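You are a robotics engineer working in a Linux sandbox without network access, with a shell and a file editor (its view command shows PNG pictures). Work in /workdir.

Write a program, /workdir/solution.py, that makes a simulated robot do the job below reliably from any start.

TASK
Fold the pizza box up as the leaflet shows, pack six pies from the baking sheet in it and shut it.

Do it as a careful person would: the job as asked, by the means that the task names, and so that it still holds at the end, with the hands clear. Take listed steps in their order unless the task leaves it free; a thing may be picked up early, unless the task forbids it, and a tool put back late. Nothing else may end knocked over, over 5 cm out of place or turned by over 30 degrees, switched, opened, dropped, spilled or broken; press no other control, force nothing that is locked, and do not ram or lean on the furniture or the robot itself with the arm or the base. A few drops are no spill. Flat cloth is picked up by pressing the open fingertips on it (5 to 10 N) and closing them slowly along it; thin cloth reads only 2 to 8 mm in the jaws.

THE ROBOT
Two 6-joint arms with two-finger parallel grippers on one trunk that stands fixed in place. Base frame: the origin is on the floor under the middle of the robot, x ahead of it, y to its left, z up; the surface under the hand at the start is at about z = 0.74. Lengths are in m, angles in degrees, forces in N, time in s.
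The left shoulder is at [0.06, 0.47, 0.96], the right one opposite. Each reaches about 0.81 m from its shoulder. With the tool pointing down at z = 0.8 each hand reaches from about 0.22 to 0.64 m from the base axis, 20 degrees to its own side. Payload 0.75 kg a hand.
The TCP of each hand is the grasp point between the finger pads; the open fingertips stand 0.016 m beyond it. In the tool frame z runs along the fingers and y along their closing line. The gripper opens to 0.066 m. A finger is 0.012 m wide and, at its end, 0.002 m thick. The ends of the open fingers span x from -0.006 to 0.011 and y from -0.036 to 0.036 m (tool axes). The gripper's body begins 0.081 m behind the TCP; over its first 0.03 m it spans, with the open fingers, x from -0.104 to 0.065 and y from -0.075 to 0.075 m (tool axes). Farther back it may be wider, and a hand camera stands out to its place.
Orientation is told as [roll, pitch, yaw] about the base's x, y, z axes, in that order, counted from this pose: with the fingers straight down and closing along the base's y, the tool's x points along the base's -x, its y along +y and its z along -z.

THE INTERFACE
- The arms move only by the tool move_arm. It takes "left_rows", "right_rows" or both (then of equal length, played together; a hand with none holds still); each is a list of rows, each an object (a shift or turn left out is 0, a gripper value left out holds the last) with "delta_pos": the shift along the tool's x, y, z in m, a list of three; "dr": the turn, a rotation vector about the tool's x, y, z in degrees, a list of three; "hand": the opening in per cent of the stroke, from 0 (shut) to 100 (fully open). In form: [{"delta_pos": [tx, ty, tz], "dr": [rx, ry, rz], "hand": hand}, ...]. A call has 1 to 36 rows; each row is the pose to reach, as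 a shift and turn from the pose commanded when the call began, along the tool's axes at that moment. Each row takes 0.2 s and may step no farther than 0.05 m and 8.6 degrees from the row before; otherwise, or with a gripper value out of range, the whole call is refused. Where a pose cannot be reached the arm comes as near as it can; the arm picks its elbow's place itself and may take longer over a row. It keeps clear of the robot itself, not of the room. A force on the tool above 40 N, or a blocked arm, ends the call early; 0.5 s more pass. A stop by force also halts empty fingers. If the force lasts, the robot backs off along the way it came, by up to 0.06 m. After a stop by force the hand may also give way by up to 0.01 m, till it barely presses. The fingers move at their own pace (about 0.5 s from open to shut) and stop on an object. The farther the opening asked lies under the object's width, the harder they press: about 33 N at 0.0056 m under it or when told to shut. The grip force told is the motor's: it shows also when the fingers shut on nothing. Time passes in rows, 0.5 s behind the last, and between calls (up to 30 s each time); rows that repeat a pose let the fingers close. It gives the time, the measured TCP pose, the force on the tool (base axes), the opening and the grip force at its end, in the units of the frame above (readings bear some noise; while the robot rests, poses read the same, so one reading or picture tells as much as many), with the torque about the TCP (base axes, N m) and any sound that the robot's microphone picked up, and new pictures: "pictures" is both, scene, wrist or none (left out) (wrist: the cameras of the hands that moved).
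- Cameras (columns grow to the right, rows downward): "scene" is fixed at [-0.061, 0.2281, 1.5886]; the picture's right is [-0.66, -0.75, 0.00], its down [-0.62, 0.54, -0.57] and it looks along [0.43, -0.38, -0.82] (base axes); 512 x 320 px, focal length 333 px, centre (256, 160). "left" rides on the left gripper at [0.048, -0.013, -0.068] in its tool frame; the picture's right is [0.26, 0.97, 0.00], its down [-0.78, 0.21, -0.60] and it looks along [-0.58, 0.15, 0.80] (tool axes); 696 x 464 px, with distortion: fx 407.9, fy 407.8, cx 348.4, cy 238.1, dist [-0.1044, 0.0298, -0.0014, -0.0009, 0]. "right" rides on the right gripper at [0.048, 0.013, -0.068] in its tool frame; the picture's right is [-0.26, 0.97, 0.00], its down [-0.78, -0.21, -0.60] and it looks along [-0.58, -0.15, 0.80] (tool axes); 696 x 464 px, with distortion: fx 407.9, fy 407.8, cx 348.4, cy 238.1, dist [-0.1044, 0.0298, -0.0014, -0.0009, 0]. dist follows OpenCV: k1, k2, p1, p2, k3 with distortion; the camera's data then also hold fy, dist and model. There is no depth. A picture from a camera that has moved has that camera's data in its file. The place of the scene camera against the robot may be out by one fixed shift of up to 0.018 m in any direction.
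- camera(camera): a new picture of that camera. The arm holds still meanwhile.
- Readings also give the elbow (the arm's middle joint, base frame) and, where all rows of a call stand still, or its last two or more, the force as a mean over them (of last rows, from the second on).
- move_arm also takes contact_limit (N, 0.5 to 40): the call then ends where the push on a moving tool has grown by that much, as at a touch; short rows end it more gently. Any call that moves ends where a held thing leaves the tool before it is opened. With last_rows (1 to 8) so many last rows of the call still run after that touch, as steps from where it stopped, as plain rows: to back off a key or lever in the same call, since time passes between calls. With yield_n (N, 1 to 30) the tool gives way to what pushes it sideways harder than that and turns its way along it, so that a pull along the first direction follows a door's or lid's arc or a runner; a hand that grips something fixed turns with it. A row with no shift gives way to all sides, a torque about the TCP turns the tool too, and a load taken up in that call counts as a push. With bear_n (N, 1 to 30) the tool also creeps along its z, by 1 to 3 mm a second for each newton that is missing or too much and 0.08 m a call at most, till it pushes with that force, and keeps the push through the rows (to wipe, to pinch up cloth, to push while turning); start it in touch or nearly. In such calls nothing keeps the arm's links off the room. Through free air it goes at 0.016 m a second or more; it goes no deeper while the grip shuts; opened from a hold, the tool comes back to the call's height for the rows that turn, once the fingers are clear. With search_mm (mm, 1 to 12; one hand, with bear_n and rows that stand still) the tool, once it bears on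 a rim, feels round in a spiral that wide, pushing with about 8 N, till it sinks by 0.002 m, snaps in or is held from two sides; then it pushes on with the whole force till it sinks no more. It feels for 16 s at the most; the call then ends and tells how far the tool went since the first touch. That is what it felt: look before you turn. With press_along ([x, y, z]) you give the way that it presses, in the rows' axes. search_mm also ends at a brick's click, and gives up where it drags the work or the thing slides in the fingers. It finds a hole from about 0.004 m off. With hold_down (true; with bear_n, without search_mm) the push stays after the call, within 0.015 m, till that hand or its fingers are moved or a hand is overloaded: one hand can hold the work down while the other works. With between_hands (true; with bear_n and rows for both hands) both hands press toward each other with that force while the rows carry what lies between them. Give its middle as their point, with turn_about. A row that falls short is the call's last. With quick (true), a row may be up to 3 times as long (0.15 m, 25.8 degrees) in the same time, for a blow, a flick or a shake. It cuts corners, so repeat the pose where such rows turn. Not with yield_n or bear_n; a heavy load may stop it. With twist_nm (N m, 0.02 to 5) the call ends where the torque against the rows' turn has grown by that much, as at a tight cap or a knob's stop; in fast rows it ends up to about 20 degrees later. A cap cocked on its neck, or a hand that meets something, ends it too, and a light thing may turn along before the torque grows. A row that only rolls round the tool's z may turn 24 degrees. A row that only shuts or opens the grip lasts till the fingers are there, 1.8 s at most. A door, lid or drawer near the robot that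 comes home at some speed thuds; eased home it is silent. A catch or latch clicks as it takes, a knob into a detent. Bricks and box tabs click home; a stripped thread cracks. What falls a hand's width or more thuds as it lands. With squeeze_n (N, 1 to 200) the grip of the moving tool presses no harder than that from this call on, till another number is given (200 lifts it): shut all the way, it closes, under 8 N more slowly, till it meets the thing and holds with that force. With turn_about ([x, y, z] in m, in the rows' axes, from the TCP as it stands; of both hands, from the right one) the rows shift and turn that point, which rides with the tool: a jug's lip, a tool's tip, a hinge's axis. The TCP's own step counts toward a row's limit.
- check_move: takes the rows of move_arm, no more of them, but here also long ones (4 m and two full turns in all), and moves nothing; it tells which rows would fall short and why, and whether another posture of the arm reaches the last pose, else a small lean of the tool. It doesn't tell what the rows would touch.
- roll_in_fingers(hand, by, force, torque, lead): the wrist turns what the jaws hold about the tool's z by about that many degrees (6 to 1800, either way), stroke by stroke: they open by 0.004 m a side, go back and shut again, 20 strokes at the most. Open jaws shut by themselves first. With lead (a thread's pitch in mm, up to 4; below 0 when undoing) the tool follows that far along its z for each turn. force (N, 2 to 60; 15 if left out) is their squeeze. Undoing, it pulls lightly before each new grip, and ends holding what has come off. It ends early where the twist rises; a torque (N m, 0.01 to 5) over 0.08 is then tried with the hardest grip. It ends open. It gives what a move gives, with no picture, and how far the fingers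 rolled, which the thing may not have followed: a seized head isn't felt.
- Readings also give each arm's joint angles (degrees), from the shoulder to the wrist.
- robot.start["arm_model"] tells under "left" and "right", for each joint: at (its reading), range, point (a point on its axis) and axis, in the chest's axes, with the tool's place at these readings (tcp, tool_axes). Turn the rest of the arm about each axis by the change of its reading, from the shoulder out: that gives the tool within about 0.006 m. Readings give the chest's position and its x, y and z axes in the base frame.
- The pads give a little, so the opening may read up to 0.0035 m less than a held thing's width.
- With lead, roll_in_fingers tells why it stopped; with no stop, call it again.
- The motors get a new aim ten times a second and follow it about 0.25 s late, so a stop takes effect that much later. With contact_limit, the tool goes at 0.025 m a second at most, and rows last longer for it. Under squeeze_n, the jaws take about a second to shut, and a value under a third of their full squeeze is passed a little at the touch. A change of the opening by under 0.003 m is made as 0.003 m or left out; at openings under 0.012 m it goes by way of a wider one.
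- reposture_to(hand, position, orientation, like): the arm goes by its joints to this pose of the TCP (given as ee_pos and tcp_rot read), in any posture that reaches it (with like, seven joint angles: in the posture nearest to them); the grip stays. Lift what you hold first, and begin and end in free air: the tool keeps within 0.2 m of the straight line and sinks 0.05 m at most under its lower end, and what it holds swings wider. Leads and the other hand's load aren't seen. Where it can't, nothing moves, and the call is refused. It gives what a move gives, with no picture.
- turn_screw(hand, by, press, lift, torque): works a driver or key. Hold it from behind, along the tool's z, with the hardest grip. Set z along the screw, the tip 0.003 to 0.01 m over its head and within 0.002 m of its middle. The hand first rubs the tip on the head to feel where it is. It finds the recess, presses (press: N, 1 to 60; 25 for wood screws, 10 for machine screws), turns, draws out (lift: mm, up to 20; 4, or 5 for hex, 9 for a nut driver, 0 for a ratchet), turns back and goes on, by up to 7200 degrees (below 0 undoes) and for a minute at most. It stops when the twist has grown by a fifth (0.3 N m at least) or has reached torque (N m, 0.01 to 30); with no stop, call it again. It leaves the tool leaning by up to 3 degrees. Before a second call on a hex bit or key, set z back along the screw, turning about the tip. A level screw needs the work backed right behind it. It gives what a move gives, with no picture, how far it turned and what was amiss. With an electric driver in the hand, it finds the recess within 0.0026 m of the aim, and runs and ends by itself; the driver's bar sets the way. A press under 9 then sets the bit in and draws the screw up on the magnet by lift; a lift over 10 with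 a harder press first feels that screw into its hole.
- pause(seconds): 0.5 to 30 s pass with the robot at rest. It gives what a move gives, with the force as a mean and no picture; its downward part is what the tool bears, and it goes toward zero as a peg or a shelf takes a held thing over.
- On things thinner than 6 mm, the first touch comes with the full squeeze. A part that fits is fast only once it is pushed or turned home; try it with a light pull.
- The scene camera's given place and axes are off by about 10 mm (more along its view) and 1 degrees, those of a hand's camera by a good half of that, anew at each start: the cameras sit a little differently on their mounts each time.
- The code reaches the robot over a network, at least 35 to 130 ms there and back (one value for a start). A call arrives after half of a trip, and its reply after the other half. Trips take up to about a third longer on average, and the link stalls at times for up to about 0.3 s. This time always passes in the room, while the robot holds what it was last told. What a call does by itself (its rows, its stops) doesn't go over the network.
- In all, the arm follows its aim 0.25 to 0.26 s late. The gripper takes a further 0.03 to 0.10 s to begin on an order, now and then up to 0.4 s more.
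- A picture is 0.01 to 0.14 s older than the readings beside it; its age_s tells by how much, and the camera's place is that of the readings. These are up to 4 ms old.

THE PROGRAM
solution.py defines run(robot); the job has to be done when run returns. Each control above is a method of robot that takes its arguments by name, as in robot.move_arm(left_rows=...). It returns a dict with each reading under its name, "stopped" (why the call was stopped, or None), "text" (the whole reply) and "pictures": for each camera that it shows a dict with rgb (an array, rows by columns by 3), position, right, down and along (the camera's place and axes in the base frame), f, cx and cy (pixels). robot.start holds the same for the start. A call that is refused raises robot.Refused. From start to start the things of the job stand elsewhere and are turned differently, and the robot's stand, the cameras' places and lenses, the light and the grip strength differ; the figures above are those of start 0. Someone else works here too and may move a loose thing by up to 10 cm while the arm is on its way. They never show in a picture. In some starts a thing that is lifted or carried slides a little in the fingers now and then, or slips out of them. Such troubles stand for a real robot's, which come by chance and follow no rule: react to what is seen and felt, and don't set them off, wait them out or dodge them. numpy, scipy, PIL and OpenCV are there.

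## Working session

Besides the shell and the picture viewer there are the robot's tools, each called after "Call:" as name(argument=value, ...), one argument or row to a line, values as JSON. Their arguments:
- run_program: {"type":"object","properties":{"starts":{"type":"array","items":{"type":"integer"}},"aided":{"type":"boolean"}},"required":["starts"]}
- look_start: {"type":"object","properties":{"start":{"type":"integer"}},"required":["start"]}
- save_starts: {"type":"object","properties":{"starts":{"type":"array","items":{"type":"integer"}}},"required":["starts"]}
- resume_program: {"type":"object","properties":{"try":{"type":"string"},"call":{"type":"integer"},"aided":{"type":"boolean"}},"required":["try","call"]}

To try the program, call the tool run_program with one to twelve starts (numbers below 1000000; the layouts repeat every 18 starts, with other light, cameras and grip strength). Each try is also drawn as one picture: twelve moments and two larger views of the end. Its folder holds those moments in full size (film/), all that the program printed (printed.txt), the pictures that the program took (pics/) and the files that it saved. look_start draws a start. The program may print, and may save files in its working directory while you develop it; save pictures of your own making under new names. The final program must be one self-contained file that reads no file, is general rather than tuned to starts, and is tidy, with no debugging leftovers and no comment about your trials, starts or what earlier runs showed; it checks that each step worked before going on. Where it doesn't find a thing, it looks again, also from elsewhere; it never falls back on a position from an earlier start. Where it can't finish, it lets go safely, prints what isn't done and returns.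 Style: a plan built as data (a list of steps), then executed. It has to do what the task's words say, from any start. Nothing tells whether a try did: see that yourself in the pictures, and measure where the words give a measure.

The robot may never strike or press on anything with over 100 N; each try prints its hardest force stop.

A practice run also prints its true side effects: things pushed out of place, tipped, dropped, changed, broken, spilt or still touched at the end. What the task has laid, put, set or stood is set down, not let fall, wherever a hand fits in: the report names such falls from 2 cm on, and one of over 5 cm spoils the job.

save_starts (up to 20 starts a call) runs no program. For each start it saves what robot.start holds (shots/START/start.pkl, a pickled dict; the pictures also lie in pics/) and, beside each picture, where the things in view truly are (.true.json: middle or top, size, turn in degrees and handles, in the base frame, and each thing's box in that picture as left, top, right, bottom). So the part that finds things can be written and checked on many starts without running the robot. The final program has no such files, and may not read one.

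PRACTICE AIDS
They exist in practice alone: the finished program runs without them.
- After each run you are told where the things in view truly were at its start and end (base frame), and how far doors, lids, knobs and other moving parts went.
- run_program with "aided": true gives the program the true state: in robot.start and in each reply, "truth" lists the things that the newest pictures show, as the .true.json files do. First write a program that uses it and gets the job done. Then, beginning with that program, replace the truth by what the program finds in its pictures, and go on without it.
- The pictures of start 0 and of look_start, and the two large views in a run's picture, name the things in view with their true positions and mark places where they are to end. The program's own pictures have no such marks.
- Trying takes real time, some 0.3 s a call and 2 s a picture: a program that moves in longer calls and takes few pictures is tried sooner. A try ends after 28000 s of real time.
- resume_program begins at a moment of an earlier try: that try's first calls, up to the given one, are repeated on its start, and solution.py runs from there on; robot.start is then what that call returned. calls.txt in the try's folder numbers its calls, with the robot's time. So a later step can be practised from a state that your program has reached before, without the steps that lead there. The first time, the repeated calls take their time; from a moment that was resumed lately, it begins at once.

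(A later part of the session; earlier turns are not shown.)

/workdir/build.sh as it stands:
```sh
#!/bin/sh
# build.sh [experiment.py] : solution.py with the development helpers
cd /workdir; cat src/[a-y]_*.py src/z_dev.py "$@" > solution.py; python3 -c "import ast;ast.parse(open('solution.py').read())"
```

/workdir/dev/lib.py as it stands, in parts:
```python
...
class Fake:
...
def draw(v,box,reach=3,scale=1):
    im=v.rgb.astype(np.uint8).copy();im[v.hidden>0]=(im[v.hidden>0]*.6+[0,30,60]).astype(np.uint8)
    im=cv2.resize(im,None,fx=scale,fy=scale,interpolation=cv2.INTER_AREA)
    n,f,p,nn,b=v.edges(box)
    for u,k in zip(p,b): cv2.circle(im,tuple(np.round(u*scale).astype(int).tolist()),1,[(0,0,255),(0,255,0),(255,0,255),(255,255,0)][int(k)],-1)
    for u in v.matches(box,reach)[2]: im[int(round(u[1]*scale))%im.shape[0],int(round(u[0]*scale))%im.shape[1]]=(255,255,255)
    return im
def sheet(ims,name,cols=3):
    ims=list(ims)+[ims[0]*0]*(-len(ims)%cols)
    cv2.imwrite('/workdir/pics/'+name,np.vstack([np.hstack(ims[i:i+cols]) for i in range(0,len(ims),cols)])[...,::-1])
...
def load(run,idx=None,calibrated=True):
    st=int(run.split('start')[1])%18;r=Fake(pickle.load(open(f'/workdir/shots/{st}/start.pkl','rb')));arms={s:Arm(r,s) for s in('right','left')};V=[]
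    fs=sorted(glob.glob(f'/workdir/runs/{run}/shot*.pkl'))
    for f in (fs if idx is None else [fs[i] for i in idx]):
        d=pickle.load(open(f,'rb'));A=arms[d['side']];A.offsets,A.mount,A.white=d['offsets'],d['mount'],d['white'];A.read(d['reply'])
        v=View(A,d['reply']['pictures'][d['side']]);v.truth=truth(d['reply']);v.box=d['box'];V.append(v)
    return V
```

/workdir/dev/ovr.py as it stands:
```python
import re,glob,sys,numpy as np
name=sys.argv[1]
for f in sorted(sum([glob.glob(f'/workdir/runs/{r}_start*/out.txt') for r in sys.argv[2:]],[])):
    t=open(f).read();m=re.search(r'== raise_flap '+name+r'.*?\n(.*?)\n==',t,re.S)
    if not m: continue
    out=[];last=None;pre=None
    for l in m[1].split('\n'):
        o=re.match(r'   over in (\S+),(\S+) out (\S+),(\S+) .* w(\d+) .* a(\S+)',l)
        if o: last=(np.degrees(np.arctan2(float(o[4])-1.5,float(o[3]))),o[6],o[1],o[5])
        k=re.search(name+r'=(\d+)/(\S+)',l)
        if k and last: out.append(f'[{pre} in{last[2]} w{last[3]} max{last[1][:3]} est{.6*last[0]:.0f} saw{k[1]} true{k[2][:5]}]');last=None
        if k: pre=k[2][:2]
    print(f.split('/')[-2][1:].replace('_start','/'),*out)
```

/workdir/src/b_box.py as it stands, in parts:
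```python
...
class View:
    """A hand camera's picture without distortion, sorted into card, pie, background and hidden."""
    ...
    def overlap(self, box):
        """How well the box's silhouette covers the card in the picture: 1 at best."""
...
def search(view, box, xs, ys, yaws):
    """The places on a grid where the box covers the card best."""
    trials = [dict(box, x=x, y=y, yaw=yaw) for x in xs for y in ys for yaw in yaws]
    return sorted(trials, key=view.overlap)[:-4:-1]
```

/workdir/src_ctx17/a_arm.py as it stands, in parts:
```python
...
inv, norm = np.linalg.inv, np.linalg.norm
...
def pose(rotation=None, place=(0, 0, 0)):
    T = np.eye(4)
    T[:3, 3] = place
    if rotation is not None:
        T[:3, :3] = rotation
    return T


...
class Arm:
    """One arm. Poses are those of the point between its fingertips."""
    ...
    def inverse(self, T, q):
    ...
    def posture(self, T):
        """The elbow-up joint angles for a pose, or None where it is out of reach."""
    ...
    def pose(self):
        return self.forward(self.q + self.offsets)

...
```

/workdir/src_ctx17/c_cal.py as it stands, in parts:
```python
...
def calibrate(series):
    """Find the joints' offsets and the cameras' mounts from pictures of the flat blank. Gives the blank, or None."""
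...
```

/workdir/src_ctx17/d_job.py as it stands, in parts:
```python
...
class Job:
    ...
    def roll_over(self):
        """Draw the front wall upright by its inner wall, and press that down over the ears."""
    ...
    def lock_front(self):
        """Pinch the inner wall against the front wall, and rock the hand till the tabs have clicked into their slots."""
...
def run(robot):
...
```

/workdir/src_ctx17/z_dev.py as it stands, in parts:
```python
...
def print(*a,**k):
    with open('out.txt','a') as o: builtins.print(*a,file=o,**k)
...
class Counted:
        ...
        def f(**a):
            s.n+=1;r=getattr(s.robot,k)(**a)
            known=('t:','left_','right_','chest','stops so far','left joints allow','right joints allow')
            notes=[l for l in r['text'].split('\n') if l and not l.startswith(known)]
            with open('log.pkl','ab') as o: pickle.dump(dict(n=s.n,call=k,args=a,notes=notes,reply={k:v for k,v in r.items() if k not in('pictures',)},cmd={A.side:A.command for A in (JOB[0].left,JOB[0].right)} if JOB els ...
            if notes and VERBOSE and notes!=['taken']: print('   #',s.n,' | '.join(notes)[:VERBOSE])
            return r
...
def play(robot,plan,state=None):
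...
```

```bash
cd /workdir; cat src/c_cal.py; cat dev/lib.py
```

```text
# ------------------------------------------------------------------ calibration

PARK = {'left': hand_at(300, 330, 980), 'right': hand_at(300, -420, 1080)}
ASIDE = dict(PARK, right=hand_at(300, -620, 980))       # out of the other camera's sight
SURVEY = {'right': [(320, -330, 1050, 90, 30, -20), (280, -545, 970, 100, -10, -30), (360, -585, 950, 105, -10, -20),
                    (370, -150, 1020, -20, 30, 5), (340, -130, 1010, -20, -10, -20), (300, -130, 975, -85, 15, 25),
                    (315, -130, 940, -90, -5, 20)],
          'left': [(345, 20, 1000, -125, 20, 25), (335, 150, 905, -95, -10, 25), (275, -45, 960, -95, 5, 30),
                   (395, 140, 935, -75, 0, -35), (340, 85, 905, -50, -30, -35), (355, 50, 1060, 0, 30, -35)]}
LOOSE = dict(x=25, y=25, z=12, roll=2.5, pitch=2.5, yaw=4)


def finger_lines(width):
    """Points on the edges that outline the fingers for their camera, and a second point along each edge."""
    points = [(start + (end - start) * t, start + (end - start) * (t + .01))
              for low, high in zip(finger_corners(width, 0), finger_corners(width, 26))
              for start, end, ts in ((low[0], high[0], np.linspace(.08, 1, 10)), (low[3], high[3], np.linspace(.08, .7, 8)),
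                                     (low[0], low[2], np.linspace(.2, 1, 6)))
              for t in ts]
    return np.array(points).transpose(1, 0, 2)


def finger_misses(view, mount, pixels, normals):
    return ((view.pixels(carry(inv(mount), finger_lines(view.width)[0])) - pixels) * normals).sum(1)


def find_fingers(views):
    """Set the camera's mount by the fingers' outline, and give that outline: pixels and normals."""
    view, arm = views[0], views[0].arm
    grey = np.mean([v.grey for v in views], 0)
    points, ahead = finger_lines(view.width)
    inside = np.repeat([[-3.5, s * (view.width / 2 + 3), -12] for s in (1, -1)], len(points) // 2, 0)

    def outline(mount):
        pixels, further, inner = (view.pixels(carry(inv(mount), p)) for p in (points, ahead, inside))
        normals = unit(further - pixels)[:, ::-1] * [1, -1]
        return pixels, normals * np.sign(((pixels - inner) * normals).sum(1))[:, None]

    grid = np.stack(np.meshgrid(np.arange(-16., 17), np.arange(-16., 17), np.arange(-21, 22, 1.5)), -1).reshape(-1, 3)
    pixels, normals = view.pixels(carry(inv(arm.mount), points) - grid[:, None]), outline(arm.mount)[1]
    soft = np.log(cv2.GaussianBlur(grey, (0, 0), 2) + 20)
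    contrast = np.minimum(sample(soft, pixels + 4 * normals, 0) - sample(soft, pixels - 4 * normals, 0), .6)
    given, change = arm.mount, np.r_[0, 0, 0, grid[contrast.mean(1).argmax()]]
    for reach in (12, 6, 3):
        pixels, normals = outline(given @ twist(change))
        steps = np.arange(-reach - 3, reach + 3.1, .25)
        profile = sample(cv2.GaussianBlur(grey, (0, 0), .7), pixels[:, None] + steps[:, None] * normals[:, None]) + 30
        rise = gaussian_filter1d(profile, 4, axis=1, order=1) / gaussian_filter1d(profile, 16, axis=1) ** .5
        pixels = pixels + steps[12 + rise[:, 12:-12].argmax(1), None] * normals
        change = least_squares(lambda c: np.r_[finger_misses(view, given @ twist(c), pixels, normals),
                                               c / [1, 1, 1, 15, 15, 15]], change, loss='soft_l1').x
    arm.mount = given @ twist(change)
    return pixels, normals


def calibrate(series):
    """Find the joints' offsets and the cameras' mounts from pictures of the flat blank. Gives the blank, or None."""
    arms, sights = [views[0].arm for views in series], []
    outlines = [find_fingers(views) for views in series]
    box = flat_box(380, -280, 0)
    grid = np.arange(-160, 161, 32), np.arange(-224, 225, 32), np.arange(-40, 41, 8)
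    for view in sum(series, []):
        view.locate()
        starts = search(view, box, box['x'] + grid[0], box['y'] + grid[1], box['yaw'] + grid[2])
        rough = max((climb([view], start, LOOSE) for start in starts), key=view.overlap)
        seen, share, doubt = fit([view], rough, rough, LOOSE)
        if share > .55:
            lever = np.eye(6)
            lever[:3, 3:] = np.cross(np.eye(3), box_pose(seen)[:3, 3] - carry(view.pose, 250 * Z)).T * np.radians(1)
            doubt = doubt + lever @ np.diag([1.2] * 3 + [.25] * 3) ** 2 @ lever.T
            sights.append((view, box_pose(seen), inv(np.linalg.cholesky(doubt))))
            box = flat_box(seen['x'], seen['y'], seen['yaw'])
            grid = np.arange(-48, 49, 24), np.arange(-48, 49, 24), np.arange(-8, 9, 8)

    def unpack(values):
        return ({arm: (values[12 * i:12 * i + 6], arm.mount @ twist(values[12 * i + 6:12 * i + 12]))
                 for i, arm in enumerate(arms)}, flat_box(*values[-4:]))

    def misses(values):
        settings, blank = unpack(values)
        for view, seen, weight in sights:
            offsets, mount = settings[view.arm]
            due = view.pose @ inv(view.arm.forward(view.q + offsets) @ mount) @ box_pose(blank)
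            yield weight @ np.r_[due[:3, 3] - seen[:3, 3], rotvec(due @ inv(seen))]

    def residuals(values):
        settings = unpack(values)[0]
        fingers = [finger_misses(views[0], settings[views[0].arm][1], *outline) / 2
                   for views, outline in zip(series, outlines)]
        prior = values[:-4] / np.tile([3] * 6 + [.6] * 3 + [3] * 3, len(arms))
        return np.concatenate([*misses(values), *fingers, prior, [(values[-1] - 740) / 8]])

    values = least_squares(residuals, np.r_[np.zeros(12 * len(arms)), box['x'], box['y'], box['yaw'], 740],
                           loss='soft_l1', f_scale=1.5).x
    good = [sight[0].arm for sight, miss in zip(sights, misses(values)) if norm(miss) < 6]
    print('calibration', np.array([norm(miss) for miss in misses(values)]), values)     # DEV
    if any(good.count(views[0].arm) < len(views) - 2 for views in series):
        return None
    settings, box = unpack(values)
    for arm in arms:
        arm.offsets, arm.mount = settings[arm]
    return box
import pickle,sys,glob,time,json
for f in sorted(glob.glob('/workdir/src/[a-y]_*.py')): exec(compile(open(f).read(),f,'exec'))
np.set_printoptions(suppress=True,linewidth=200,precision=1)
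class Fake:
    def __init__(s,start): s.start=start
def draw(v,box,reach=3,scale=1):
    im=v.rgb.astype(np.uint8).copy();im[v.hidden>0]=(im[v.hidden>0]*.6+[0,30,60]).astype(np.uint8)
    im=cv2.resize(im,None,fx=scale,fy=scale,interpolation=cv2.INTER_AREA)
    n,f,p,nn,b=v.edges(box)
    for u,k in zip(p,b): cv2.circle(im,tuple(np.round(u*scale).astype(int).tolist()),1,[(0,0,255),(0,255,0),(255,0,255),(255,255,0)][int(k)],-1)
    for u in v.matches(box,reach)[2]: im[int(round(u[1]*scale))%im.shape[0],int(round(u[0]*scale))%im.shape[1]]=(255,255,255)
    return im
def sheet(ims,name,cols=3):
    ims=list(ims)+[ims[0]*0]*(-len(ims)%cols)
    cv2.imwrite('/workdir/pics/'+name,np.vstack([np.hstack(ims[i:i+cols]) for i in range(0,len(ims),cols)])[...,::-1])
BP=np.load('/workdir/dev/boxposes.npy')*[1000,1000,1]
exec(open('/workdir/src/z_dev.py').read().split('SHOTS=')[0])
def load(run,idx=None,calibrated=True):
    st=int(run.split('start')[1])%18;r=Fake(pickle.load(open(f'/workdir/shots/{st}/start.pkl','rb')));arms={s:Arm(r,s) for s in('right','left')};V=[]
    fs=sorted(glob.glob(f'/workdir/runs/{run}/shot*.pkl'))
    for f in (fs if idx is None else [fs[i] for i in idx]):
        d=pickle.load(open(f,'rb'));A=arms[d['side']];A.offsets,A.mount,A.white=d['offsets'],d['mount'],d['white'];A.read(d['reply'])
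        v=View(A,d['reply']['pictures'][d['side']]);v.truth=truth(d['reply']);v.box=d['box'];V.append(v)
    return V
```

```bash
cd /workdir/dev; cat > off.py <<'E'
# offline views of a clean run
from lib import *
import os
class Off:
    def __init__(s,run):
        s.run=run;st=int(run.split('start')[1]);p=f'/workdir/shots/{st}/start.pkl'
        s.r=Fake(pickle.load(open(p,'rb')));s.arms={k:Arm(s.r,k) for k in('right','left')};s.m0={k:a.mount.copy() for k,a in s.arms.items()}
        s.files=sorted(glob.glob(f'/workdir/runs/{run}/pics/*_*.png'),key=lambda f:int(os.path.basename(f).split('_')[0]))[3:]
        c=f'/tmp/cal_{run}.pkl'
        if os.path.exists(c):
            s.box,d=pickle.load(open(c,'rb'))
            for k in d: s.arms[k].offsets,s.arms[k].mount,s.arms[k].white=d[k]
        else:
            V=[s.get(f) for f in s.files[:13]];s.box=calibrate([V[:7],V[7:]])
            pickle.dump((s.box,{k:(a.offsets,a.mount,a.white) for k,a in s.arms.items()}),open(c,'wb'))
    def get(s,f):
        if isinstance(f,int): f=f'/workdir/runs/{s.run}/pics/{f:03d}_right.png'
        side=f[:-4].split('_')[-1];A=s.arms[side];d=json.load(open(f[:-3]+'json'));d['rgb']=cv2.imread(f)[...,::-1].copy()
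        T=pose(Rot.from_matrix(np.c_[d['right'],d['down'],d['along']]).as_matrix(),np.array(d['position'])*1000)@inv(s.m0[side])
        o=A.offsets;A.offsets=np.zeros(6);q=A.posture(T);A.q=A.inverse(T,A.q if q is None else q);A.offsets=o;A.width=65.9
        return View(A,d)
    def locate(s,n,box,hinges):
        v=s.get(n);J=Job.__new__(Job);J.table=s.box['z'];J.box=dict(s.box,**box)
        g=np.arange(-40,41,10);J.box=search(v,J.box,J.box['x']+g,J.box['y']+g,J.box['yaw']+np.arange(-8,9,4))[0]
        sh,b=J.locate([v],hinges);print(n,f'sh{sh:.2f} ov{v.overlap(b):.2f}',{k:round(x,1) for k,x in b.items() if abs(x)>.3});return v,b
E
cat > t20.py <<'E'
from off import *
o=Off('082_start113');B={'x':398,'y':-320,'yaw':1,'far side':88,'near side':88,'far front ear':78,'near front ear':80,'far back ear':70,'near back ear':66,'top':72,'lip':5}
ims=[]
for n,f in((557,0),(584,28),(610,50),(622,45),(663,25),(688,45),(714,55),(726,55)):
    v,b=o.locate(n,dict(B,front=f,lip=5 if n<640 else 22),{'front':8,'top':6,'lip':6});ims.append(draw(v,b,scale=.66))
sheet(ims,'o113.png')
o=Off('082_start112');B={'x':400,'y':-235,'yaw':0,'far side':91,'near side':89,'far front ear':89,'near front ear':89,'far back ear':72,'near back ear':72,'front':89.5,'top':82,'lip':97,'far wing':100,'near wing':62}
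ims=[]
for n,f in((812,60),(833,100),(835,100),(840,100),(859,100),(879,100),(891,100)):
    v,b=o.locate(n,dict(B,flap=f),{'flap':8,'near wing':8,'far wing':8});ims.append(draw(v,b,scale=.66))
sheet(ims,'o112.png')
E
python3 t20.py 2>&1 | cut -c1-330
```

```text
calibration [1.3 2.2 2.1 3.  0.9 1.  1.  1.  2.  1.6 2.3 1.8 1.7] [   1.6   -0.2    0.5   -3.2   -2.7   -1.5   -0.1   -0.3    0.     0.6   -0.2    0.1    1.     0.5   -0.9   -3.6    1.    -2.8    0.1   -0.1   -0.     0.1    0.1    0.2  396.  -108.6   18.2  740. ]
557 sh0.68 ov0.96 {'x': np.float64(397.7), 'y': np.float64(-321.5), 'z': np.float64(741.0), 'yaw': np.float64(1.6), 'top': np.float64(69.6), 'lip': np.float64(6.3), 'far side': np.float64(88.6), 'far front ear': np.float64(67.7), 'far back ear': np.float64(70.0), 'near side': np.float64(88.0), 'near front ear': np.float64(80.0),
584 sh0.68 ov0.95 {'x': np.float64(398.7), 'y': np.float64(-329.8), 'z': np.float64(739.3), 'yaw': np.float64(1.7), 'front': np.float64(28.1), 'top': np.float64(68.6), 'lip': np.float64(3.3), 'far side': np.float64(76.5), 'far front ear': np.float64(68.7), 'far back ear': np.float64(70.0), 'near side': np.float64(88.0), 'near fr
610 sh0.81 ov0.95 {'x': np.float64(390.8), 'y': np.float64(-335.3), 'z': np.float64(740.4), 'yaw': np.float64(0.6), 'front': np.float64(51.8), 'top': np.float64(64.8), 'far side': np.float64(76.8), 'far front ear': np.float64(78.0), 'far back ear': np.float64(70.0), 'near side': np.float64(88.0), 'near front ear': np.float64(80.
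622 sh0.81 ov0.95 {'x': np.float64(393.2), 'y': np.float64(-333.7), 'z': np.float64(739.5), 'roll': np.float64(0.3), 'yaw': np.float64(0.9), 'front': np.float64(48.5), 'top': np.float64(57.8), 'lip': np.float64(3.1), 'far side': np.float64(87.2), 'far front ear': np.float64(69.7), 'far back ear': np.float64(70.0), 'near side': n
663 sh0.75 ov0.95 {'x': np.float64(399.0), 'y': np.float64(-325.1), 'z': np.float64(739.5), 'yaw': np.float64(2.0), 'front': np.float64(16.7), 'top': np.float64(69.1), 'lip': np.float64(15.8), 'far side': np.float64(86.3), 'far front ear': np.float64(67.0), 'far back ear': np.float64(70.0), 'near side': np.float64(88.0), 'near f
688 sh0.84 ov0.95 {'x': np.float64(400.4), 'y': np.float64(-333.3), 'z': np.float64(739.8), 'yaw': np.float64(1.8), 'front': np.float64(36.1), 'top': np.float64(71.7), 'lip': np.float64(21.2), 'far side': np.float64(78.3), 'far front ear': np.float64(78.0), 'far back ear': np.float64(70.0), 'near side': np.float64(88.0), 'near f
714 sh0.78 ov0.95 {'x': np.float64(394.5), 'y': np.float64(-337.1), 'z': np.float64(739.6), 'yaw': np.float64(0.7), 'front': np.float64(57.6), 'top': np.float64(59.4), 'lip': np.float64(22.4), 'far side': np.float64(77.6), 'far front ear': np.float64(78.0), 'far back ear': np.float64(70.0), 'near side': np.float64(88.0), 'near f
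726 sh0.77 ov0.96 {'x': np.float64(397.8), 'y': np.float64(-334.3), 'z': np.float64(739.8), 'yaw': np.float64(0.3), 'front': np.float64(55.9), 'top': np.float64(66.2), 'lip': np.float64(15.8), 'far side': np.float64(87.8), 'far front ear': np.float64(78.0), 'far back ear': np.float64(70.0), 'near side': np.float64(88.0), 'near f
calibration [2.6 2.1 2.  2.2 1.2 1.9 1.1 1.  1.3 1.4 1.2 0.6 2.1] [   0.8    0.     0.3   -2.    -0.     3.1    0.2    0.    -0.    -0.     0.3    0.     1.5    0.1    0.1   -4.2   -0.    -0.     0.4    0.2    0.1   -0.2    0.5    0.1  297.9 -273.7  -19.5  740.9]
812 sh0.80 ov0.97 {'x': np.float64(392.0), 'y': np.float64(-226.5), 'z': np.float64(741.3), 'yaw': np.float64(1.1), 'front': np.float64(89.5), 'top': np.float64(82.0), 'lip': np.float64(97.0), 'flap': np.float64(41.3), 'far side': np.float64(91.0), 'far front ear': np.float64(89.0), 'far back ear': np.float64(72.0), 'far wing': 
833 sh0.67 ov0.97 {'x': np.float64(395.4), 'y': np.float64(-230.8), 'z': np.float64(740.9), 'yaw': np.float64(0.8), 'front': np.float64(89.5), 'top': np.float64(82.0), 'lip': np.float64(97.0), 'flap': np.float64(108.4), 'far side': np.float64(91.0), 'far front ear': np.float64(89.0), 'far back ear': np.float64(72.0), 'far wing':
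835 sh0.90 ov0.98 {'x': np.float64(394.3), 'y': np.float64(-204.6), 'z': np.float64(740.4), 'yaw': np.float64(1.0), 'front': np.float64(89.5), 'top': np.float64(82.0), 'lip': np.float64(97.0), 'flap': np.float64(70.0), 'far side': np.float64(89.6), 'far front ear': np.float64(89.0), 'far back ear': np.float64(72.0), 'far wing': 
840 sh0.91 ov0.90 {'x': np.float64(396.5), 'y': np.float64(-205.9), 'z': np.float64(740.3), 'yaw': np.float64(0.8), 'front': np.float64(88.5), 'top': np.float64(82.0), 'lip': np.float64(97.0), 'flap': np.float64(69.6), 'far side': np.float64(90.7), 'far front ear': np.float64(83.4), 'far back ear': np.float64(74.8), 'far wing': 
859 sh0.88 ov0.98 {'x': np.float64(395.3), 'y': np.float64(-207.7), 'z': np.float64(739.8), 'yaw': np.float64(0.4), 'front': np.float64(89.5), 'top': np.float64(82.0), 'lip': np.float64(97.0), 'flap': np.float64(75.7), 'far side': np.float64(91.5), 'far front ear': np.float64(89.0), 'far back ear': np.float64(72.0), 'far wing': 
879 sh0.90 ov0.98 {'x': np.float64(391.3), 'y': np.float64(-210.0), 'z': np.float64(741.0), 'yaw': np.float64(0.7), 'front': np.float64(89.5), 'top': np.float64(82.0), 'lip': np.float64(97.0), 'flap': np.float64(72.0), 'far side': np.float64(90.1), 'far front ear': np.float64(89.0), 'far back ear': np.float64(72.0), 'far wing': 
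891 sh0.87 ov0.98 {'x': np.float64(394.6), 'y': np.float64(-235.9), 'z': np.float64(741.3), 'yaw': np.float64(-1.2), 'front': np.float64(89.5), 'top': np.float64(82.0), 'lip': np.float64(97.0), 'flap': np.float64(74.1), 'far side': np.float64(91.1), 'far front ear': np.float64(89.0), 'far back ear': np.float64(72.0), 'far wing':
```

```bash
cd /workdir/dev; cat > t21.py <<'E'
from off import *
o=Off('082_start112');B={'x':394,'y':-205,'yaw':1,'far side':91,'near side':89,'far front ear':89,'near front ear':89,'far back ear':72,'near back ear':72,'front':89.5,'top':82,'lip':97,'far wing':100,'near wing':62}
v=o.get(833);ims=[]
for y,f in((-205,72),(-215,85),(-227,100)):
    J=Job.__new__(Job);J.table=o.box['z'];J.box=dict(o.box,**dict(B,y=y,flap=f))
    sh,b=J.locate([v],{'flap':4});print(f'sh{sh:.2f} ov{v.overlap(b):.3f}',{k:round(float(b[k]),1) for k in('x','y','yaw','flap','far wing','near wing')});ims.append(draw(v,b,scale=.66))
v=o.get(812)
for y,f in((-227,60),(-227,40),(-215,30)):
    J=Job.__new__(Job);J.table=o.box['z'];J.box=dict(o.box,**dict(B,y=y,flap=f))
    sh,b=J.locate([v],{'flap':4});print(f'sh{sh:.2f} ov{v.overlap(b):.3f}',{k:round(float(b[k]),1) for k in('x','y','yaw','flap','far wing','near wing')});ims.append(draw(v,b,scale=.66))
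v=o.get(785)
J=Job.__new__(Job);J.table=o.box['z'];J.box=dict(o.box,**dict(B,y=-232,flap=0))
sh,b=J.locate([v],{'flap':4});print(f'sh{sh:.2f} ov{v.overlap(b):.3f}',{k:round(float(b[k]),1) for k in('x','y','yaw','flap','far wing','near wing')})
sheet(ims,'o112b.png')
E
python3 t21.py 2>&1 | cut -c1-330; cd ..; sed -n '/== raise_flap flap/,/== fold_ear/p' runs/081_start103/out.txt | cut -c1-140; sed -n '/== raise_flap flap/,/== fold_ear/p' runs/081_start91/out.txt | cut -c1-140
```

```text
sh0.84 ov0.990 {'x': 395.4, 'y': -205.7, 'yaw': 0.8, 'flap': 72.4, 'far wing': 97.4, 'near wing': 62.0}
sh0.85 ov0.990 {'x': 394.8, 'y': -205.4, 'yaw': 0.8, 'flap': 73.1, 'far wing': 97.6, 'near wing': 62.0}
sh0.66 ov0.974 {'x': 395.1, 'y': -224.9, 'yaw': 0.8, 'flap': 101.0, 'far wing': 97.9, 'near wing': 62.0}
sh0.80 ov0.970 {'x': 391.1, 'y': -226.7, 'yaw': 1.1, 'flap': 41.8, 'far wing': 96.0, 'near wing': 62.0}
sh0.80 ov0.970 {'x': 394.3, 'y': -226.0, 'yaw': 1.0, 'flap': 39.6, 'far wing': 95.8, 'near wing': 62.0}
sh0.80 ov0.970 {'x': 393.0, 'y': -226.3, 'yaw': 1.0, 'flap': 40.5, 'far wing': 95.7, 'near wing': 62.0}
sh0.79 ov0.976 {'x': 394.5, 'y': -228.1, 'yaw': 1.3, 'flap': 0.0, 'far wing': 97.9, 'near wing': 62.0}
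== raise_flap flap 97 173 @ 819 03:23
 look74 sh0.70 ov0.99 at 393,-238,1 err[-2.5 -1.1  1.3 -0.5] flap=0/0.4
   close in -10,3.4 out 44,1.5 l-2 F4,-4,23 w54 g8 d3,2,1 a0.5 
   roll in -6,4.4 out 23,37.6 l49 F3,-8,27 w44 g6 d3,2,1 a59.9 
 look75 sh0.80 ov0.99 at 392,-236,1 err[-3.2 -4.5  1.2  0.1] flap=41/32.8
   press in -26,3.4 out 40,5.9 l2 F2,-2,21 w66 g0 d3,4,-0 a32.8 
   lean in 0,4.3 out 25,28.0 l44 F1,-6,27 w34 g0 d3,15,-0 a75.8 
   over in -2,11.9 out 16,29.1 l43 F2,-6,20 w25 g9 d3,15,-0 a87.8 
   over in -2,4.5 out 5,11.6 l43 F-5,-0,22 w10 g0 d3,24,-0 a116.4 
   back in -2,3.4 out 38,8.7 l8 F-8,-4,21 w40 g0 d3,24,-0 a68.7 
 look76 sh0.89 ov0.93 at 395,-210,0 err[-0.2 -2.3  1.  -0.7] flap=69/68.7
 look78 sh0.88 ov0.89 at 394,-212,0 err[-1.  -3.6 -1.6 -0.6] flap=88/None
 look79 sh0.86 ov0.91 at 395,-210,0 err[-0.1 -2.4  0.8 -0.8] flap=69/68.7
   press in -42,3.4 out 23,5.7 l2 F4,-1,18 w65 g0 d0,2,1 a68.7 
   lean in -42,4.2 out -7,37.5 l43 F1,2,24 w49 g0 d0,2,1 a110.5 
   over in -41,4.3 out -15,28.2 l43 F2,-1,19 w35 g0 d0,1,1 a126.8 
   over in -38,4.5 out -23,18.9 l43 F-1,-4,21 w21 g0 d0,1,1 a147.7 
   over in -37,4.7 out -32,9.3 l43 F-0,-5,18 w7 g13 d0,1,1 a169.1 
   back in -36,3.6 out 19,10.9 l8 F-1,-8,17 w55 g0 d-1,3,-0 a101.3 
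 look80 sh0.76 ov0.84 at 394,-203,-0 err[ 0.1 -2.   0.6 -0.1] flap=102/101.3
== fold_ear far back ear square @ 886 03:29
== raise_flap flap 97 173 @ 808 03:22
 look76 sh0.73 ov1.00 at 397,-241,2 err[ 6.1  2.1 -0.2  1.1] flap=2/0.2
   close in -15,2.8 out 40,0.8 l-2 F6,-5,20 w54 g8 d-6,-2,-1 a0.3 
   roll in -9,4.3 out 22,35.5 l45 F7,-12,29 w44 g8 d-3,6,-2 a54.5 
 look77 sh0.81 ov0.99 at 394,-229,2 err[ 5.7  0.1 -0.2  0.7] flap=38/29.2
   close in -13,2.7 out 33,2.4 l-0 F6,-5,19 w46 g6 d-6,-0,-1 a29.5 
   roll in -4,4.5 out 20,27.6 l45 F6,-10,27 w33 g9 d-6,6,-1 a77.7 
 look78 sh0.81 ov1.00 at 392,-217,1 err[ 5.6  0.6 -0.3  0.2] flap=50/44.4
   press in -33,2.5 out 33,4.7 l2 F2,-2,18 w66 g0 d-6,-1,-0 a44.4 
   lean in -34,4.1 out -6,27.2 l40 F5,-6,31 w36 g0 d-7,-1,-0 a109.6 
   over in -31,3.7 out -15,16.9 l39 F4,-7,24 w21 g0 d-9,0,-1 a131.5 
   over in -31,4.2 out -23,10.9 l39 F4,-8,21 w11 g2 d-9,1,-1 a157.5 
   back in -30,2.9 out 14,8.1 l7 F-3,-4,16 w45 g0 d-9,2,-1 a94.3 
 look79 sh0.77 ov0.96 at 389,-212,1 err[ 6.7  0.5 -0.5  0.8] flap=98/94.3
== fold_ear far back ear square @ 877 03:27
```

View /workdir/pics/o112b.png

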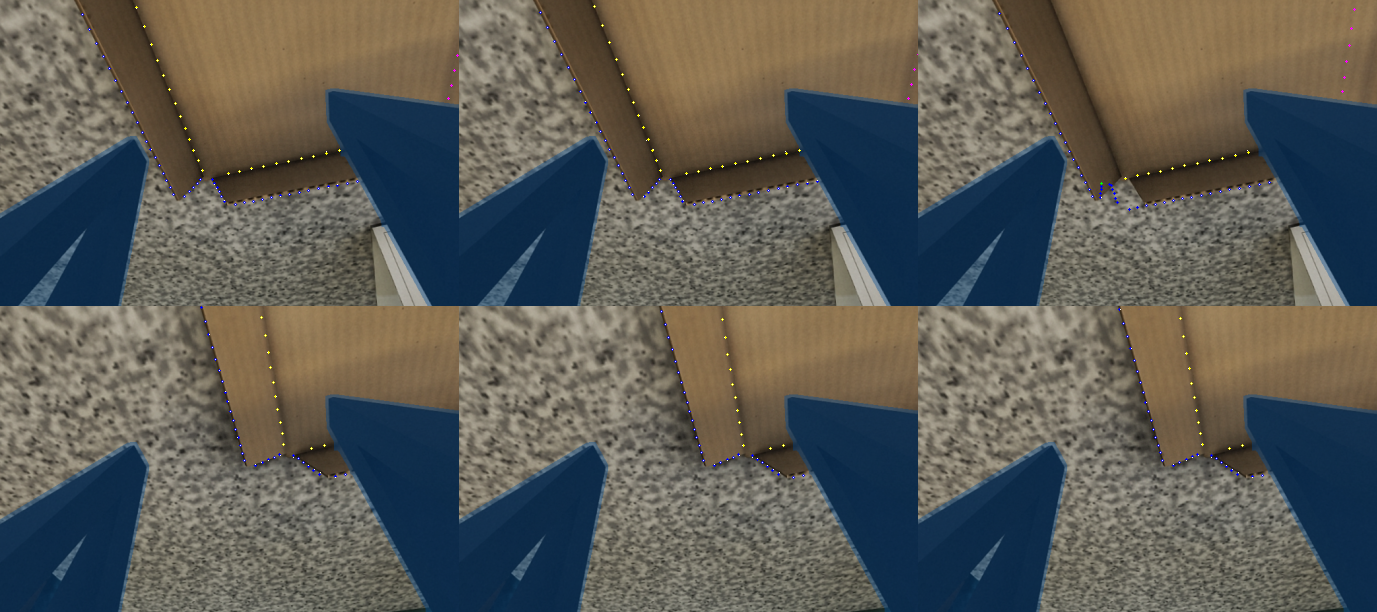

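```bash
cd /workdir; sed -n 535,606p runs/082_start113/calls.txt | awk '{printf "%s %.1f %s | ", $1, $2-p, substr($4,1,4); p=$2}'; echo; python3 dev/ovr.py 'far wing' 079 080 081 | cut -c1-130 | awk 'NF>7' ; python3 dev/ovr.py 'near side' 080 081 | cut -c1-170;  python3 dev/ovr.py 'far side' 080 081 | cut -c1-170
```

```text
535 1075.3 move | 536 1.3 move | 537 7.0 move | 538 1.1 move | 539 0.9 move | 540 1.5 move | 541 1.0 move | 542 0.9 move | 543 1.0 move | 544 1.0 move | 545 1.2 move | 546 1.3 move | 547 1.4 move | 548 1.5 move | 549 10.5 paus | 550 1.4 move | 551 3.0 move | 552 1.1 move | 553 1.6 move | 554 1.1 repo | 555 0.7 move | 556 4.2 repo | 557 1.4 move | 558 1.4 move | 559 1.4 move | 560 1.3 move | 561 1.5 repo | 562 1.4 move | 563 1.4 move | 564 1.3 move | 565 1.4 move | 566 2.0 repo | 567 0.9 move | 568 3.6 move | 569 1.0 move | 570 0.7 move | 571 3.8 move | 572 2.2 move | 573 2.2 move | 574 2.1 move | 575 2.2 move | 576 2.2 move | 577 2.2 move | 578 2.2 move | 579 2.6 move | 580 2.2 move | 581 2.2 move | 582 2.2 move | 583 2.7 move | 584 2.2 move | 585 2.1 move | 586 1.8 move | 587 1.6 move | 588 1.1 move | 589 1.8 move | 590 1.5 repo | 591 1.7 repo | 592 0.8 move | 593 2.3 repo | 594 0.7 move | 595 7.8 repo | 596 0.8 move | 597 3.8 repo | 598 1.4 move | 599 1.4 move | 600 2.3 move | 601 1.4 move | 602 1.4 move | 603 0.9 repo | 604 1.0 move | 605 5.2 repo | 606 0.8 move | 
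79/54 [34 in-13 w12 max133 est67 saw102 true79.8]
79/56 [64 in-42 w11 max163 est100 saw99 true99.0]
79/57 [44 in-28 w15 max152 est88 saw89 true90.0] [90 in-43 w11 max167 est100 saw100 true101.0]
79/58 [39 in-32 w17 max143 est91 saw84 true83.6] [83 in-47 w12 max165 est101 saw99 true99.0]
79/62 [59 in-22 w7 max147 est93 saw88 true87.4] [87 in-43 w10 max165 est100 saw100 true99.9]
79/66 [45 in-24 w9 max154 est92 saw93 true92.3] [92 in-40 w7 max168 est101 saw101 true101.4]
79/67 [37 in-25 w11 max143 est89 saw86 true86.3] [86 in-43 w8 max167 est101 saw100 true100.0]
79/68 [47 in-25 w11 max158 est90 saw94 true94.4] [94 in-40 w10 max168 est99 saw101 true100.9]
79/69 [62 in-39 w8 max168 est100 saw101 true101.1]
79/71 [63 in-37 w7 max170 est99 saw102 true102.1]
80/54 [44 in-26 w13 max153 est87 saw104 true90.4] [90 in-45 w8 max170 est101 saw102 true101.7]
80/55 [64 in-33 w7 max172 est100 saw103 true103.4]
80/59 [66 in-37 w12 max166 est98 saw99 true99.2]
80/76 [64 in-40 w12 max163 est100 saw99 true98.8]
80/78 [42 in-33 w13 max151 est95 saw90 true91.4] [91 in-50 w11 max166 est102 saw99 true99.1]
80/79 [45 in-28 w8 max151 est96 saw89 true90.2] [90 in-43 w9 max166 est100 saw100 true99.2]
80/81 [44 in-26 w14 max153 est86 saw94 true92.8] [92 in-42 w12 max167 est99 saw99 true99.1]
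80/82 [65 in-38 w9 max170 est99 saw102 true101.7]
80/83 [58 in-31 w10 max161 est98 saw98 true97.2]
80/84 [43 in-26 w8 max152 est93 saw91 true90.4] [90 in-40 w9 max167 est99 saw103 true102.0]
80/88 [64 in-36 w8 max167 est100 saw101 true100.3]
80/89 [62 in-35 w7 max169 est99 saw101 true101.7]
81/102 [38 in-19 w7 max140 est89 saw82 true81.3] [81 in-39 w8 max167 est100 saw101 true100.8]
81/103 [47 in-33 w12 max153 est93 saw94 true93.1] [93 in-46 w8 max169 est101 saw101 true100.7]
81/104 [46 in-28 w11 max159 est91 saw95 true95.8]
81/105 [63 in-40 w8 max168 est100 saw101 true101.0]
81/106 [64 in-39 w8 max169 est100 saw102 true100.8]
81/107 [63 in-34 w8 max168 est98 saw101 true101.5]
81/91 [44 in-19 w13 max157 est78 saw92 true92.2] [92 in-33 w11 max168 est95 saw102 true101.6]
81/92 [61 in-42 w10 max164 est101 saw98 true97.7]
81/93 [65 in-37 w8 max168 est100 saw100 true100.3]
81/97 [58 in-32 w8 max158 est97 saw95 true95.2]
81/98 [47 in-23 w8 max151 est92 saw91 true90.5] [90 in-45 w8 max167 est101 saw100 true100.0]
80/54 [61 in-32 w16 max144 est87 saw88 true87.4]
80/55 [60 in-34 w16 max142 est90 saw87 true86.0]
80/59 [51 in-23 w11 max137 est87 saw83 true82.3] [82 in-48 w22 max148 est90 saw91 true90.3]
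80/76 [48 in-18 w13 max135 est79 saw81 true80.6] [80 in-42 w21 max147 est89 saw93 true91.6]
80/78 [42 in-18 w13 max134 est80 saw81 true80.1] [80 in-44 w23 max147 est88 saw91 true90.2]
80/79 [50 in-25 w16 max136 est82 saw80 true78.4] [78 in-43 w23 max146 est88 saw90 true89.2]
80/81 [60 in-33 w14 max142 est90 saw87 true85.3] [85 in-55 w23 max150 est92 saw92 true90.5]
80/82 [47 in-31 w15 max139 est88 saw83 true83.6] [83 in-56 w24 max150 est92 saw91 true90.4]
80/83 [59 in-25 w14 max140 est86 saw84 true84.3] [84 in-45 w23 max147 est89 saw90 true88.9]
80/84 [38 in-11 w12 max126 est61 saw74 true72.7] [72 in-38 w22 max145 est85 saw85 true87.2]
80/88 [59 in-31 w16 max144 est87 saw89 true87.4]
80/89 [58 in-33 w15 max141 est88 saw77 true86.2] [86 in-40 w20 max144 est88 saw88 true87.6]
81/102 [60 in-28 w17 max142 est83 saw86 true86.4] [86 in-46 w24 max148 est87 saw91 true90.0]
81/103 [50 in-22 w14 max135 est80 saw80 true81.4] [81 in-47 w22 max151 est90 saw90 true90.5]
81/104 [50 in-26 w14 max141 est85 saw84 true84.8] [84 in-47 w22 max149 est90 saw92 true90.9]
81/105 [48 in-25 w14 max140 est84 saw84 true84.5] [84 in-50 w23 max150 est91 saw92 true90.1]
81/106 [58 in-25 w12 max140 est86 saw86 true83.5] [83 in-49 w24 max146 est89 saw92 true90.3]
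81/107 [59 in-34 w16 max145 est89 saw87 true87.4]
81/91 [59 in-37 w16 max144 est91 saw89 true87.4]
81/92 [61 in-18 w12 max139 est79 saw84 true83.0] [83 in-42 w21 max148 est87 saw93 true91.8]
81/93 [49 in-18 w10 max137 est82 saw81 true81.0] [81 in-44 w20 max148 est89 saw93 true91.8]
81/97 [38 in-16 w14 max125 est71 saw76 true74.4] [74 in-39 w20 max145 est87 saw89 true89.1]
81/98 [61 in-25 w15 max139 est81 saw86 true85.0] [84 in-44 w24 max146 est87 saw89 true87.4]
81/99 [48 in-30 w13 max139 est90 saw87 true84.4] [84 in-51 w20 max150 est93 saw94 true92.2]
80/54 [60 in-30 w16 max145 est86 saw79 true88.7]
80/55 [42 in-21 w17 max134 est74 saw80 true80.1] [80 in-45 w26 max148 est86 saw89 true88.9]
80/59 [58 in-28 w18 max142 est78 saw90 true86.1]
80/76 [43 in-26 w17 max131 est80 saw74 true74.1] [74 in-45 w22 max146 est89 saw93 true91.7]
80/78 [41 in-21 w15 max134 est79 saw80 true80.0] [80 in-41 w22 max144 est87 saw90 true89.3]
80/79 [41 in-17 w11 max134 est78 saw80 true80.0] [80 in-42 w22 max145 est88 saw91 true89.8]
80/81 [60 in-30 w20 max144 est80 saw88 true87.5]
80/82 [60 in-29 w19 max146 est81 saw89 true89.1]
80/83 [60 in-20 w13 max132 est84 saw78 true77.7] [77 in-35 w20 max142 est86 saw88 true87.1]
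80/84 [40 in-23 w16 max129 est79 saw78 true77.8] [77 in-46 w22 max146 est89 saw91 true89.9]
80/88 [60 in-22 w15 max135 est77 saw79 true79.0] [79 in-38 w22 max144 est85 saw89 true86.1]
80/89 [58 in-5 w9 max123 est50 saw79 true78.7] [78 in-36 w20 max146 est84 saw92 true91.5]
81/102 [62 in-29 w14 max142 est87 saw87 true86.3] [86 in-46 w20 max148 est90 saw92 true90.7]
81/103 [60 in-29 w14 max143 est87 saw87 true87.3]
81/104 [46 in-23 w16 max139 est79 saw84 true84.3] [84 in-42 w22 max147 est86 saw92 true88.9]
81/105 [44 in-21 w13 max137 est80 saw83 true82.5] [82 in-49 w25 max148 est89 saw93 true92.4]
81/106 [43 in-18 w15 max129 est73 saw74 true73.8] [73 in-30 w17 max142 est83 saw88 true87.6]
81/107 [41 in-19 w15 max135 est73 saw82 true80.9] [80 in-33 w20 max145 est84 saw86 true85.6]
81/91 [48 in-20 w18 max137 est68 saw83 true82.9] [82 in-46 w28 max147 est84 saw89 true88.3]
81/92 [57 in-24 w12 max138 est87 saw84 true83.4] [83 in-47 w23 max145 est89 saw93 true91.9]
81/93 [61 in-33 w17 max145 est87 saw92 true91.5]
81/97 [39 in-14 w9 max134 est78 saw80 true80.1] [80 in-35 w17 max146 est87 saw89 true88.7]
81/98 [40 in-15 w10 max131 est79 saw73 true73.2] [73 in-34 w14 max145 est88 saw90 true89.3]
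81/99 [52 in-23 w16 max142 est76 saw87 true86.6] [86 in-48 w28 max149 est85 saw91 true90.7]
```

```bash
cd /workdir/dev; cat > t22.py <<'E'
from off import *
o=Off('082_start113');B={'x':393.2,'y':-333.7,'yaw':.9,'far side':88,'near side':88,'far front ear':72,'near front ear':78,'far back ear':70,'near back ear':66,'top':64,'lip':3,'front':50}
st=o.r.start
pickle.dump(dict(n=565,start=st,job=dict(box=dict(o.box,**B),table=o.box['z'],station=dict(x=398,y=-320,yaw=1),play=(23,45,10),grasp=None),
  **{k:dict(offsets=a.offsets,mount=a.mount,white=a.white) for k,a in o.arms.items()}),open('/workdir/runs/082_start113/state565.pkl','wb'))
E
python3 t22.py; cd ..; cat > exp/r113.py <<'E'
def roll0(job):
    keep=job.take_side,job.leave_side
    job.take_side=job.leave_side=lambda *a:None
    try: job.roll_over()
    finally: del job.take_side,job.leave_side
def lock0(job): job.lock_front()
def run(robot):
    global VERBOSE,QUIET
    VERBOSE=70
    play(robot,[(watch,'top','lip','far front ear','near front ear'),(roll0,),(lock0,)],'/workdir/runs/082_start113/state565.pkl')
E
./build.sh exp/r113.py; for f in 079_start62 080_start84 081_start103 081_start107; do echo $f; sed -n '/== close_front/,/== move_box/p' runs/$f/out.txt | tac | sed '/take in/q' | tac | grep -v '#' | cut -c1-90 | head -16; done
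```

```text
079_start62
   take in 0,20.7 out 2,20.8 l4 F-7,-3,9 w2 g33 d4,3,0 a92.0 
 look65 sh0.70 ov0.86 at 396,-336,0 err[-1.9 -0.8  1.1  0.1] front=47/44.8
   roll in -1,65.1 out 59,65.4 l0 F5,5,-2 w60 g0 d3,-20,-0 a56.5 
   roll in -23,57.3 out 37,57.8 l0 F4,4,1 w60 g0 d2,-24,-0 a74.6 
   roll in -26,51.4 out 35,51.3 l-0 F-5,-3,25 w60 g0 d2,-25,-0 a76.1 
   roll in -26,49.1 out 32,48.9 l-0 F-9,-7,35 w58 g3 d2,-25,-0 a77.0 
   roll in -25,58.5 out 35,58.6 l0 F0,0,-4 w61 g0 d4,-24,-0 a66.5 
   roll in -31,56.6 out 29,56.9 l0 F5,5,-1 w61 g0 d3,-26,-0 a67.9 
   roll in -33,50.3 out 28,50.4 l0 F-1,0,23 w61 g0 d3,-26,-0 a70.1 
   roll in -34,43.2 out 24,43.0 l-0 F-5,-4,26 w58 g1 d3,-26,-0 a74.8 
   roll in -34,41.5 out 12,41.7 l0 F2,2,10 w46 g9 d4,-24,-0 a76.7 
   roll in -33,35.4 out 6,35.8 l1 F2,1,4 w39 g3 d5,-38,-0 a83.5 
   roll in -28,14.6 out 2,14.5 l-0 F-1,-1,4 w30 g0 d4,-42,-0 a88.5 
   shut in -19,14.4 out 1,14.3 l-0 F-3,-1,7 w20 g31 d4,-45,1 a88.7 
   rock in -20,12.6 out 1,14.6 l6 F1,2,8 w21 g34 d4,-45,1 a90.3 
   rock in -20,11.6 out 4,16.4 l12 F0,1,12 w24 g33 d4,-45,1 a90.6 
080_start84
   take in 1,20.9 out 3,21.0 l4 F-6,-3,5 w2 g29 d4,-0,0 a92.0 
 look55 sh0.75 ov0.91 at 406,-335,0 err[-3.3  0.7  2.9  0.1] front=48/47.4
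   roll in 3,64.4 out 63,64.9 l0 F6,6,-2 w60 g0 d2,-25,-0 a60.7 
   roll in -17,57.8 out 43,58.0 l0 F5,5,1 w60 g0 d2,-30,-0 a74.3 
   roll in -19,52.2 out 41,52.5 l0 F-3,-1,24 w60 g0 d2,-30,-0 a76.4 
   roll in -20,49.4 out 38,49.7 l0 F-8,-5,35 w58 g3 d2,-30,-0 a77.5 
   roll in -19,57.0 out 42,57.2 l0 F-1,0,-4 w61 g0 d2,-31,-0 a68.4 
   roll in -24,56.6 out 37,56.8 l0 F7,4,-1 w61 g0 d2,-33,-0 a68.2 
   roll in -26,51.8 out 35,51.9 l0 F-3,-1,23 w61 g0 d2,-33,-0 a70.1 
   roll in -26,46.4 out 32,46.5 l0 F-5,-4,29 w59 g2 d2,-33,-0 a74.0 
   roll in -26,44.8 out 18,45.1 l0 F-0,0,15 w44 g2 d3,-31,-0 a75.9 
   roll in -28,43.7 out 14,45.0 l2 F0,7,16 w42 g12 d3,-30,-0 a77.0 
   roll in -26,15.2 out 5,15.2 l-0 F1,-1,4 w31 g0 d2,-45,1 a88.6 
   shut in -17,15.4 out 3,15.3 l-0 F-0,1,6 w20 g29 d2,-48,1 a88.8 
   rock in -18,13.2 out 4,15.3 l6 F2,1,11 w22 g30 d2,-48,1 a89.8 
   rock in -18,10.9 out 6,15.9 l12 F2,2,7 w25 g29 d2,-48,1 a90.6 
081_start103
   take in -1,20.6 out 2,20.7 l4 F-5,-3,5 w2 g25 d3,4,0 a92.0 
 look55 sh0.69 ov0.91 at 397,-315,1 err[-1.3 -2.1  1.1 -0.6] front=52/51.1
   roll in -3,63.6 out 57,64.0 l0 F5,4,-2 w60 g0 d1,-19,1 a60.4 
   roll in -22,57.5 out 38,57.9 l0 F6,5,-0 w60 g0 d1,-24,1 a74.5 
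   roll in -23,52.7 out 37,53.0 l0 F-4,-2,27 w60 g2 d1,-24,1 a75.6 
   roll in -24,50.1 out 35,50.2 l0 F-10,-6,36 w58 g2 d1,-24,1 a76.5 
   roll in -25,57.0 out 36,57.2 l0 F3,2,-3 w60 g0 d1,-24,1 a68.4 
   roll in -31,56.3 out 30,56.6 l0 F5,4,-2 w60 g0 d1,-25,1 a70.1 
   roll in -33,50.2 out 28,50.2 l0 F-1,-1,22 w61 g1 d1,-25,1 a72.0 
   roll in -33,43.6 out 26,43.4 l-0 F-5,-2,24 w58 g0 d1,-25,1 a76.3 
   roll in -34,42.0 out 10,42.4 l0 F1,2,9 w44 g2 d2,-21,1 a77.8 
   roll in -35,35.8 out 3,36.3 l1 F1,0,4 w39 g1 d4,-35,-0 a85.1 
   roll in -31,15.7 out -0,15.5 l-0 F-3,-1,5 w31 g1 d3,-40,1 a88.6 
   shut in -22,15.4 out 0,15.3 l-0 F-2,-1,6 w22 g23 d4,-44,1 a88.8 
   rock in -22,13.0 out 1,15.2 l5 F0,1,11 w23 g25 d4,-44,1 a89.2 
   rock in -23,11.1 out 3,16.5 l12 F2,0,10 w27 g25 d4,-44,1 a90.6 
081_start107
   take in -5,20.2 out -2,20.4 l4 F-8,-4,10 w2 g24 d-6,-4,0 a92.0 
 look52 sh0.82 ov0.98 at 397,-352,3 err[3.3 2.9 0.4 0.2] front=59/56.0
   roll in -7,65.3 out 53,65.6 l0 F6,4,-2 w60 g0 d-2,-17,-0 a66.9 
   roll in -27,57.8 out 33,57.9 l0 F6,5,-0 w60 g0 d-2,-20,-0 a79.7 
   roll in -31,48.6 out 29,48.5 l-0 F0,1,20 w60 g1 d-2,-20,-0 a83.7 
   roll in -30,47.2 out 28,47.1 l-0 F-7,-4,32 w58 g2 d-2,-20,-0 a83.7 
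   roll in -31,57.5 out 30,57.6 l0 F1,-0,-4 w60 g0 d-2,-20,-0 a74.5 
   roll in -37,56.8 out 24,56.8 l0 F5,4,0 w60 g0 d-2,-20,-0 a76.2 
   roll in -42,44.8 out 19,44.5 l-0 F-0,-1,11 w61 g0 d-2,-20,-0 a81.9 
   roll in -41,39.0 out 17,38.6 l-0 F-1,-1,17 w58 g0 d-2,-20,-0 a82.9 
   roll in -39,35.2 out 8,35.2 l0 F1,2,9 w47 g7 d-2,-19,-0 a83.3 
   roll in -34,26.4 out 3,26.2 l-0 F1,2,5 w37 g2 d-0,-38,-0 a90.0 
   roll in -28,16.9 out 4,16.7 l-0 F-2,0,7 w31 g3 d-0,-42,-0 a89.9 
   shut in -19,16.1 out 3,16.0 l-0 F-2,1,6 w23 g22 d-0,-45,-0 a89.3 
   rock in -20,13.8 out 4,15.9 l5 F3,2,9 w24 g23 d-0,-45,-0 a89.1 
   rock in -21,11.3 out 6,16.6 l11 F2,3,6 w28 g24 d-0,-45,-0 a90.6 
```

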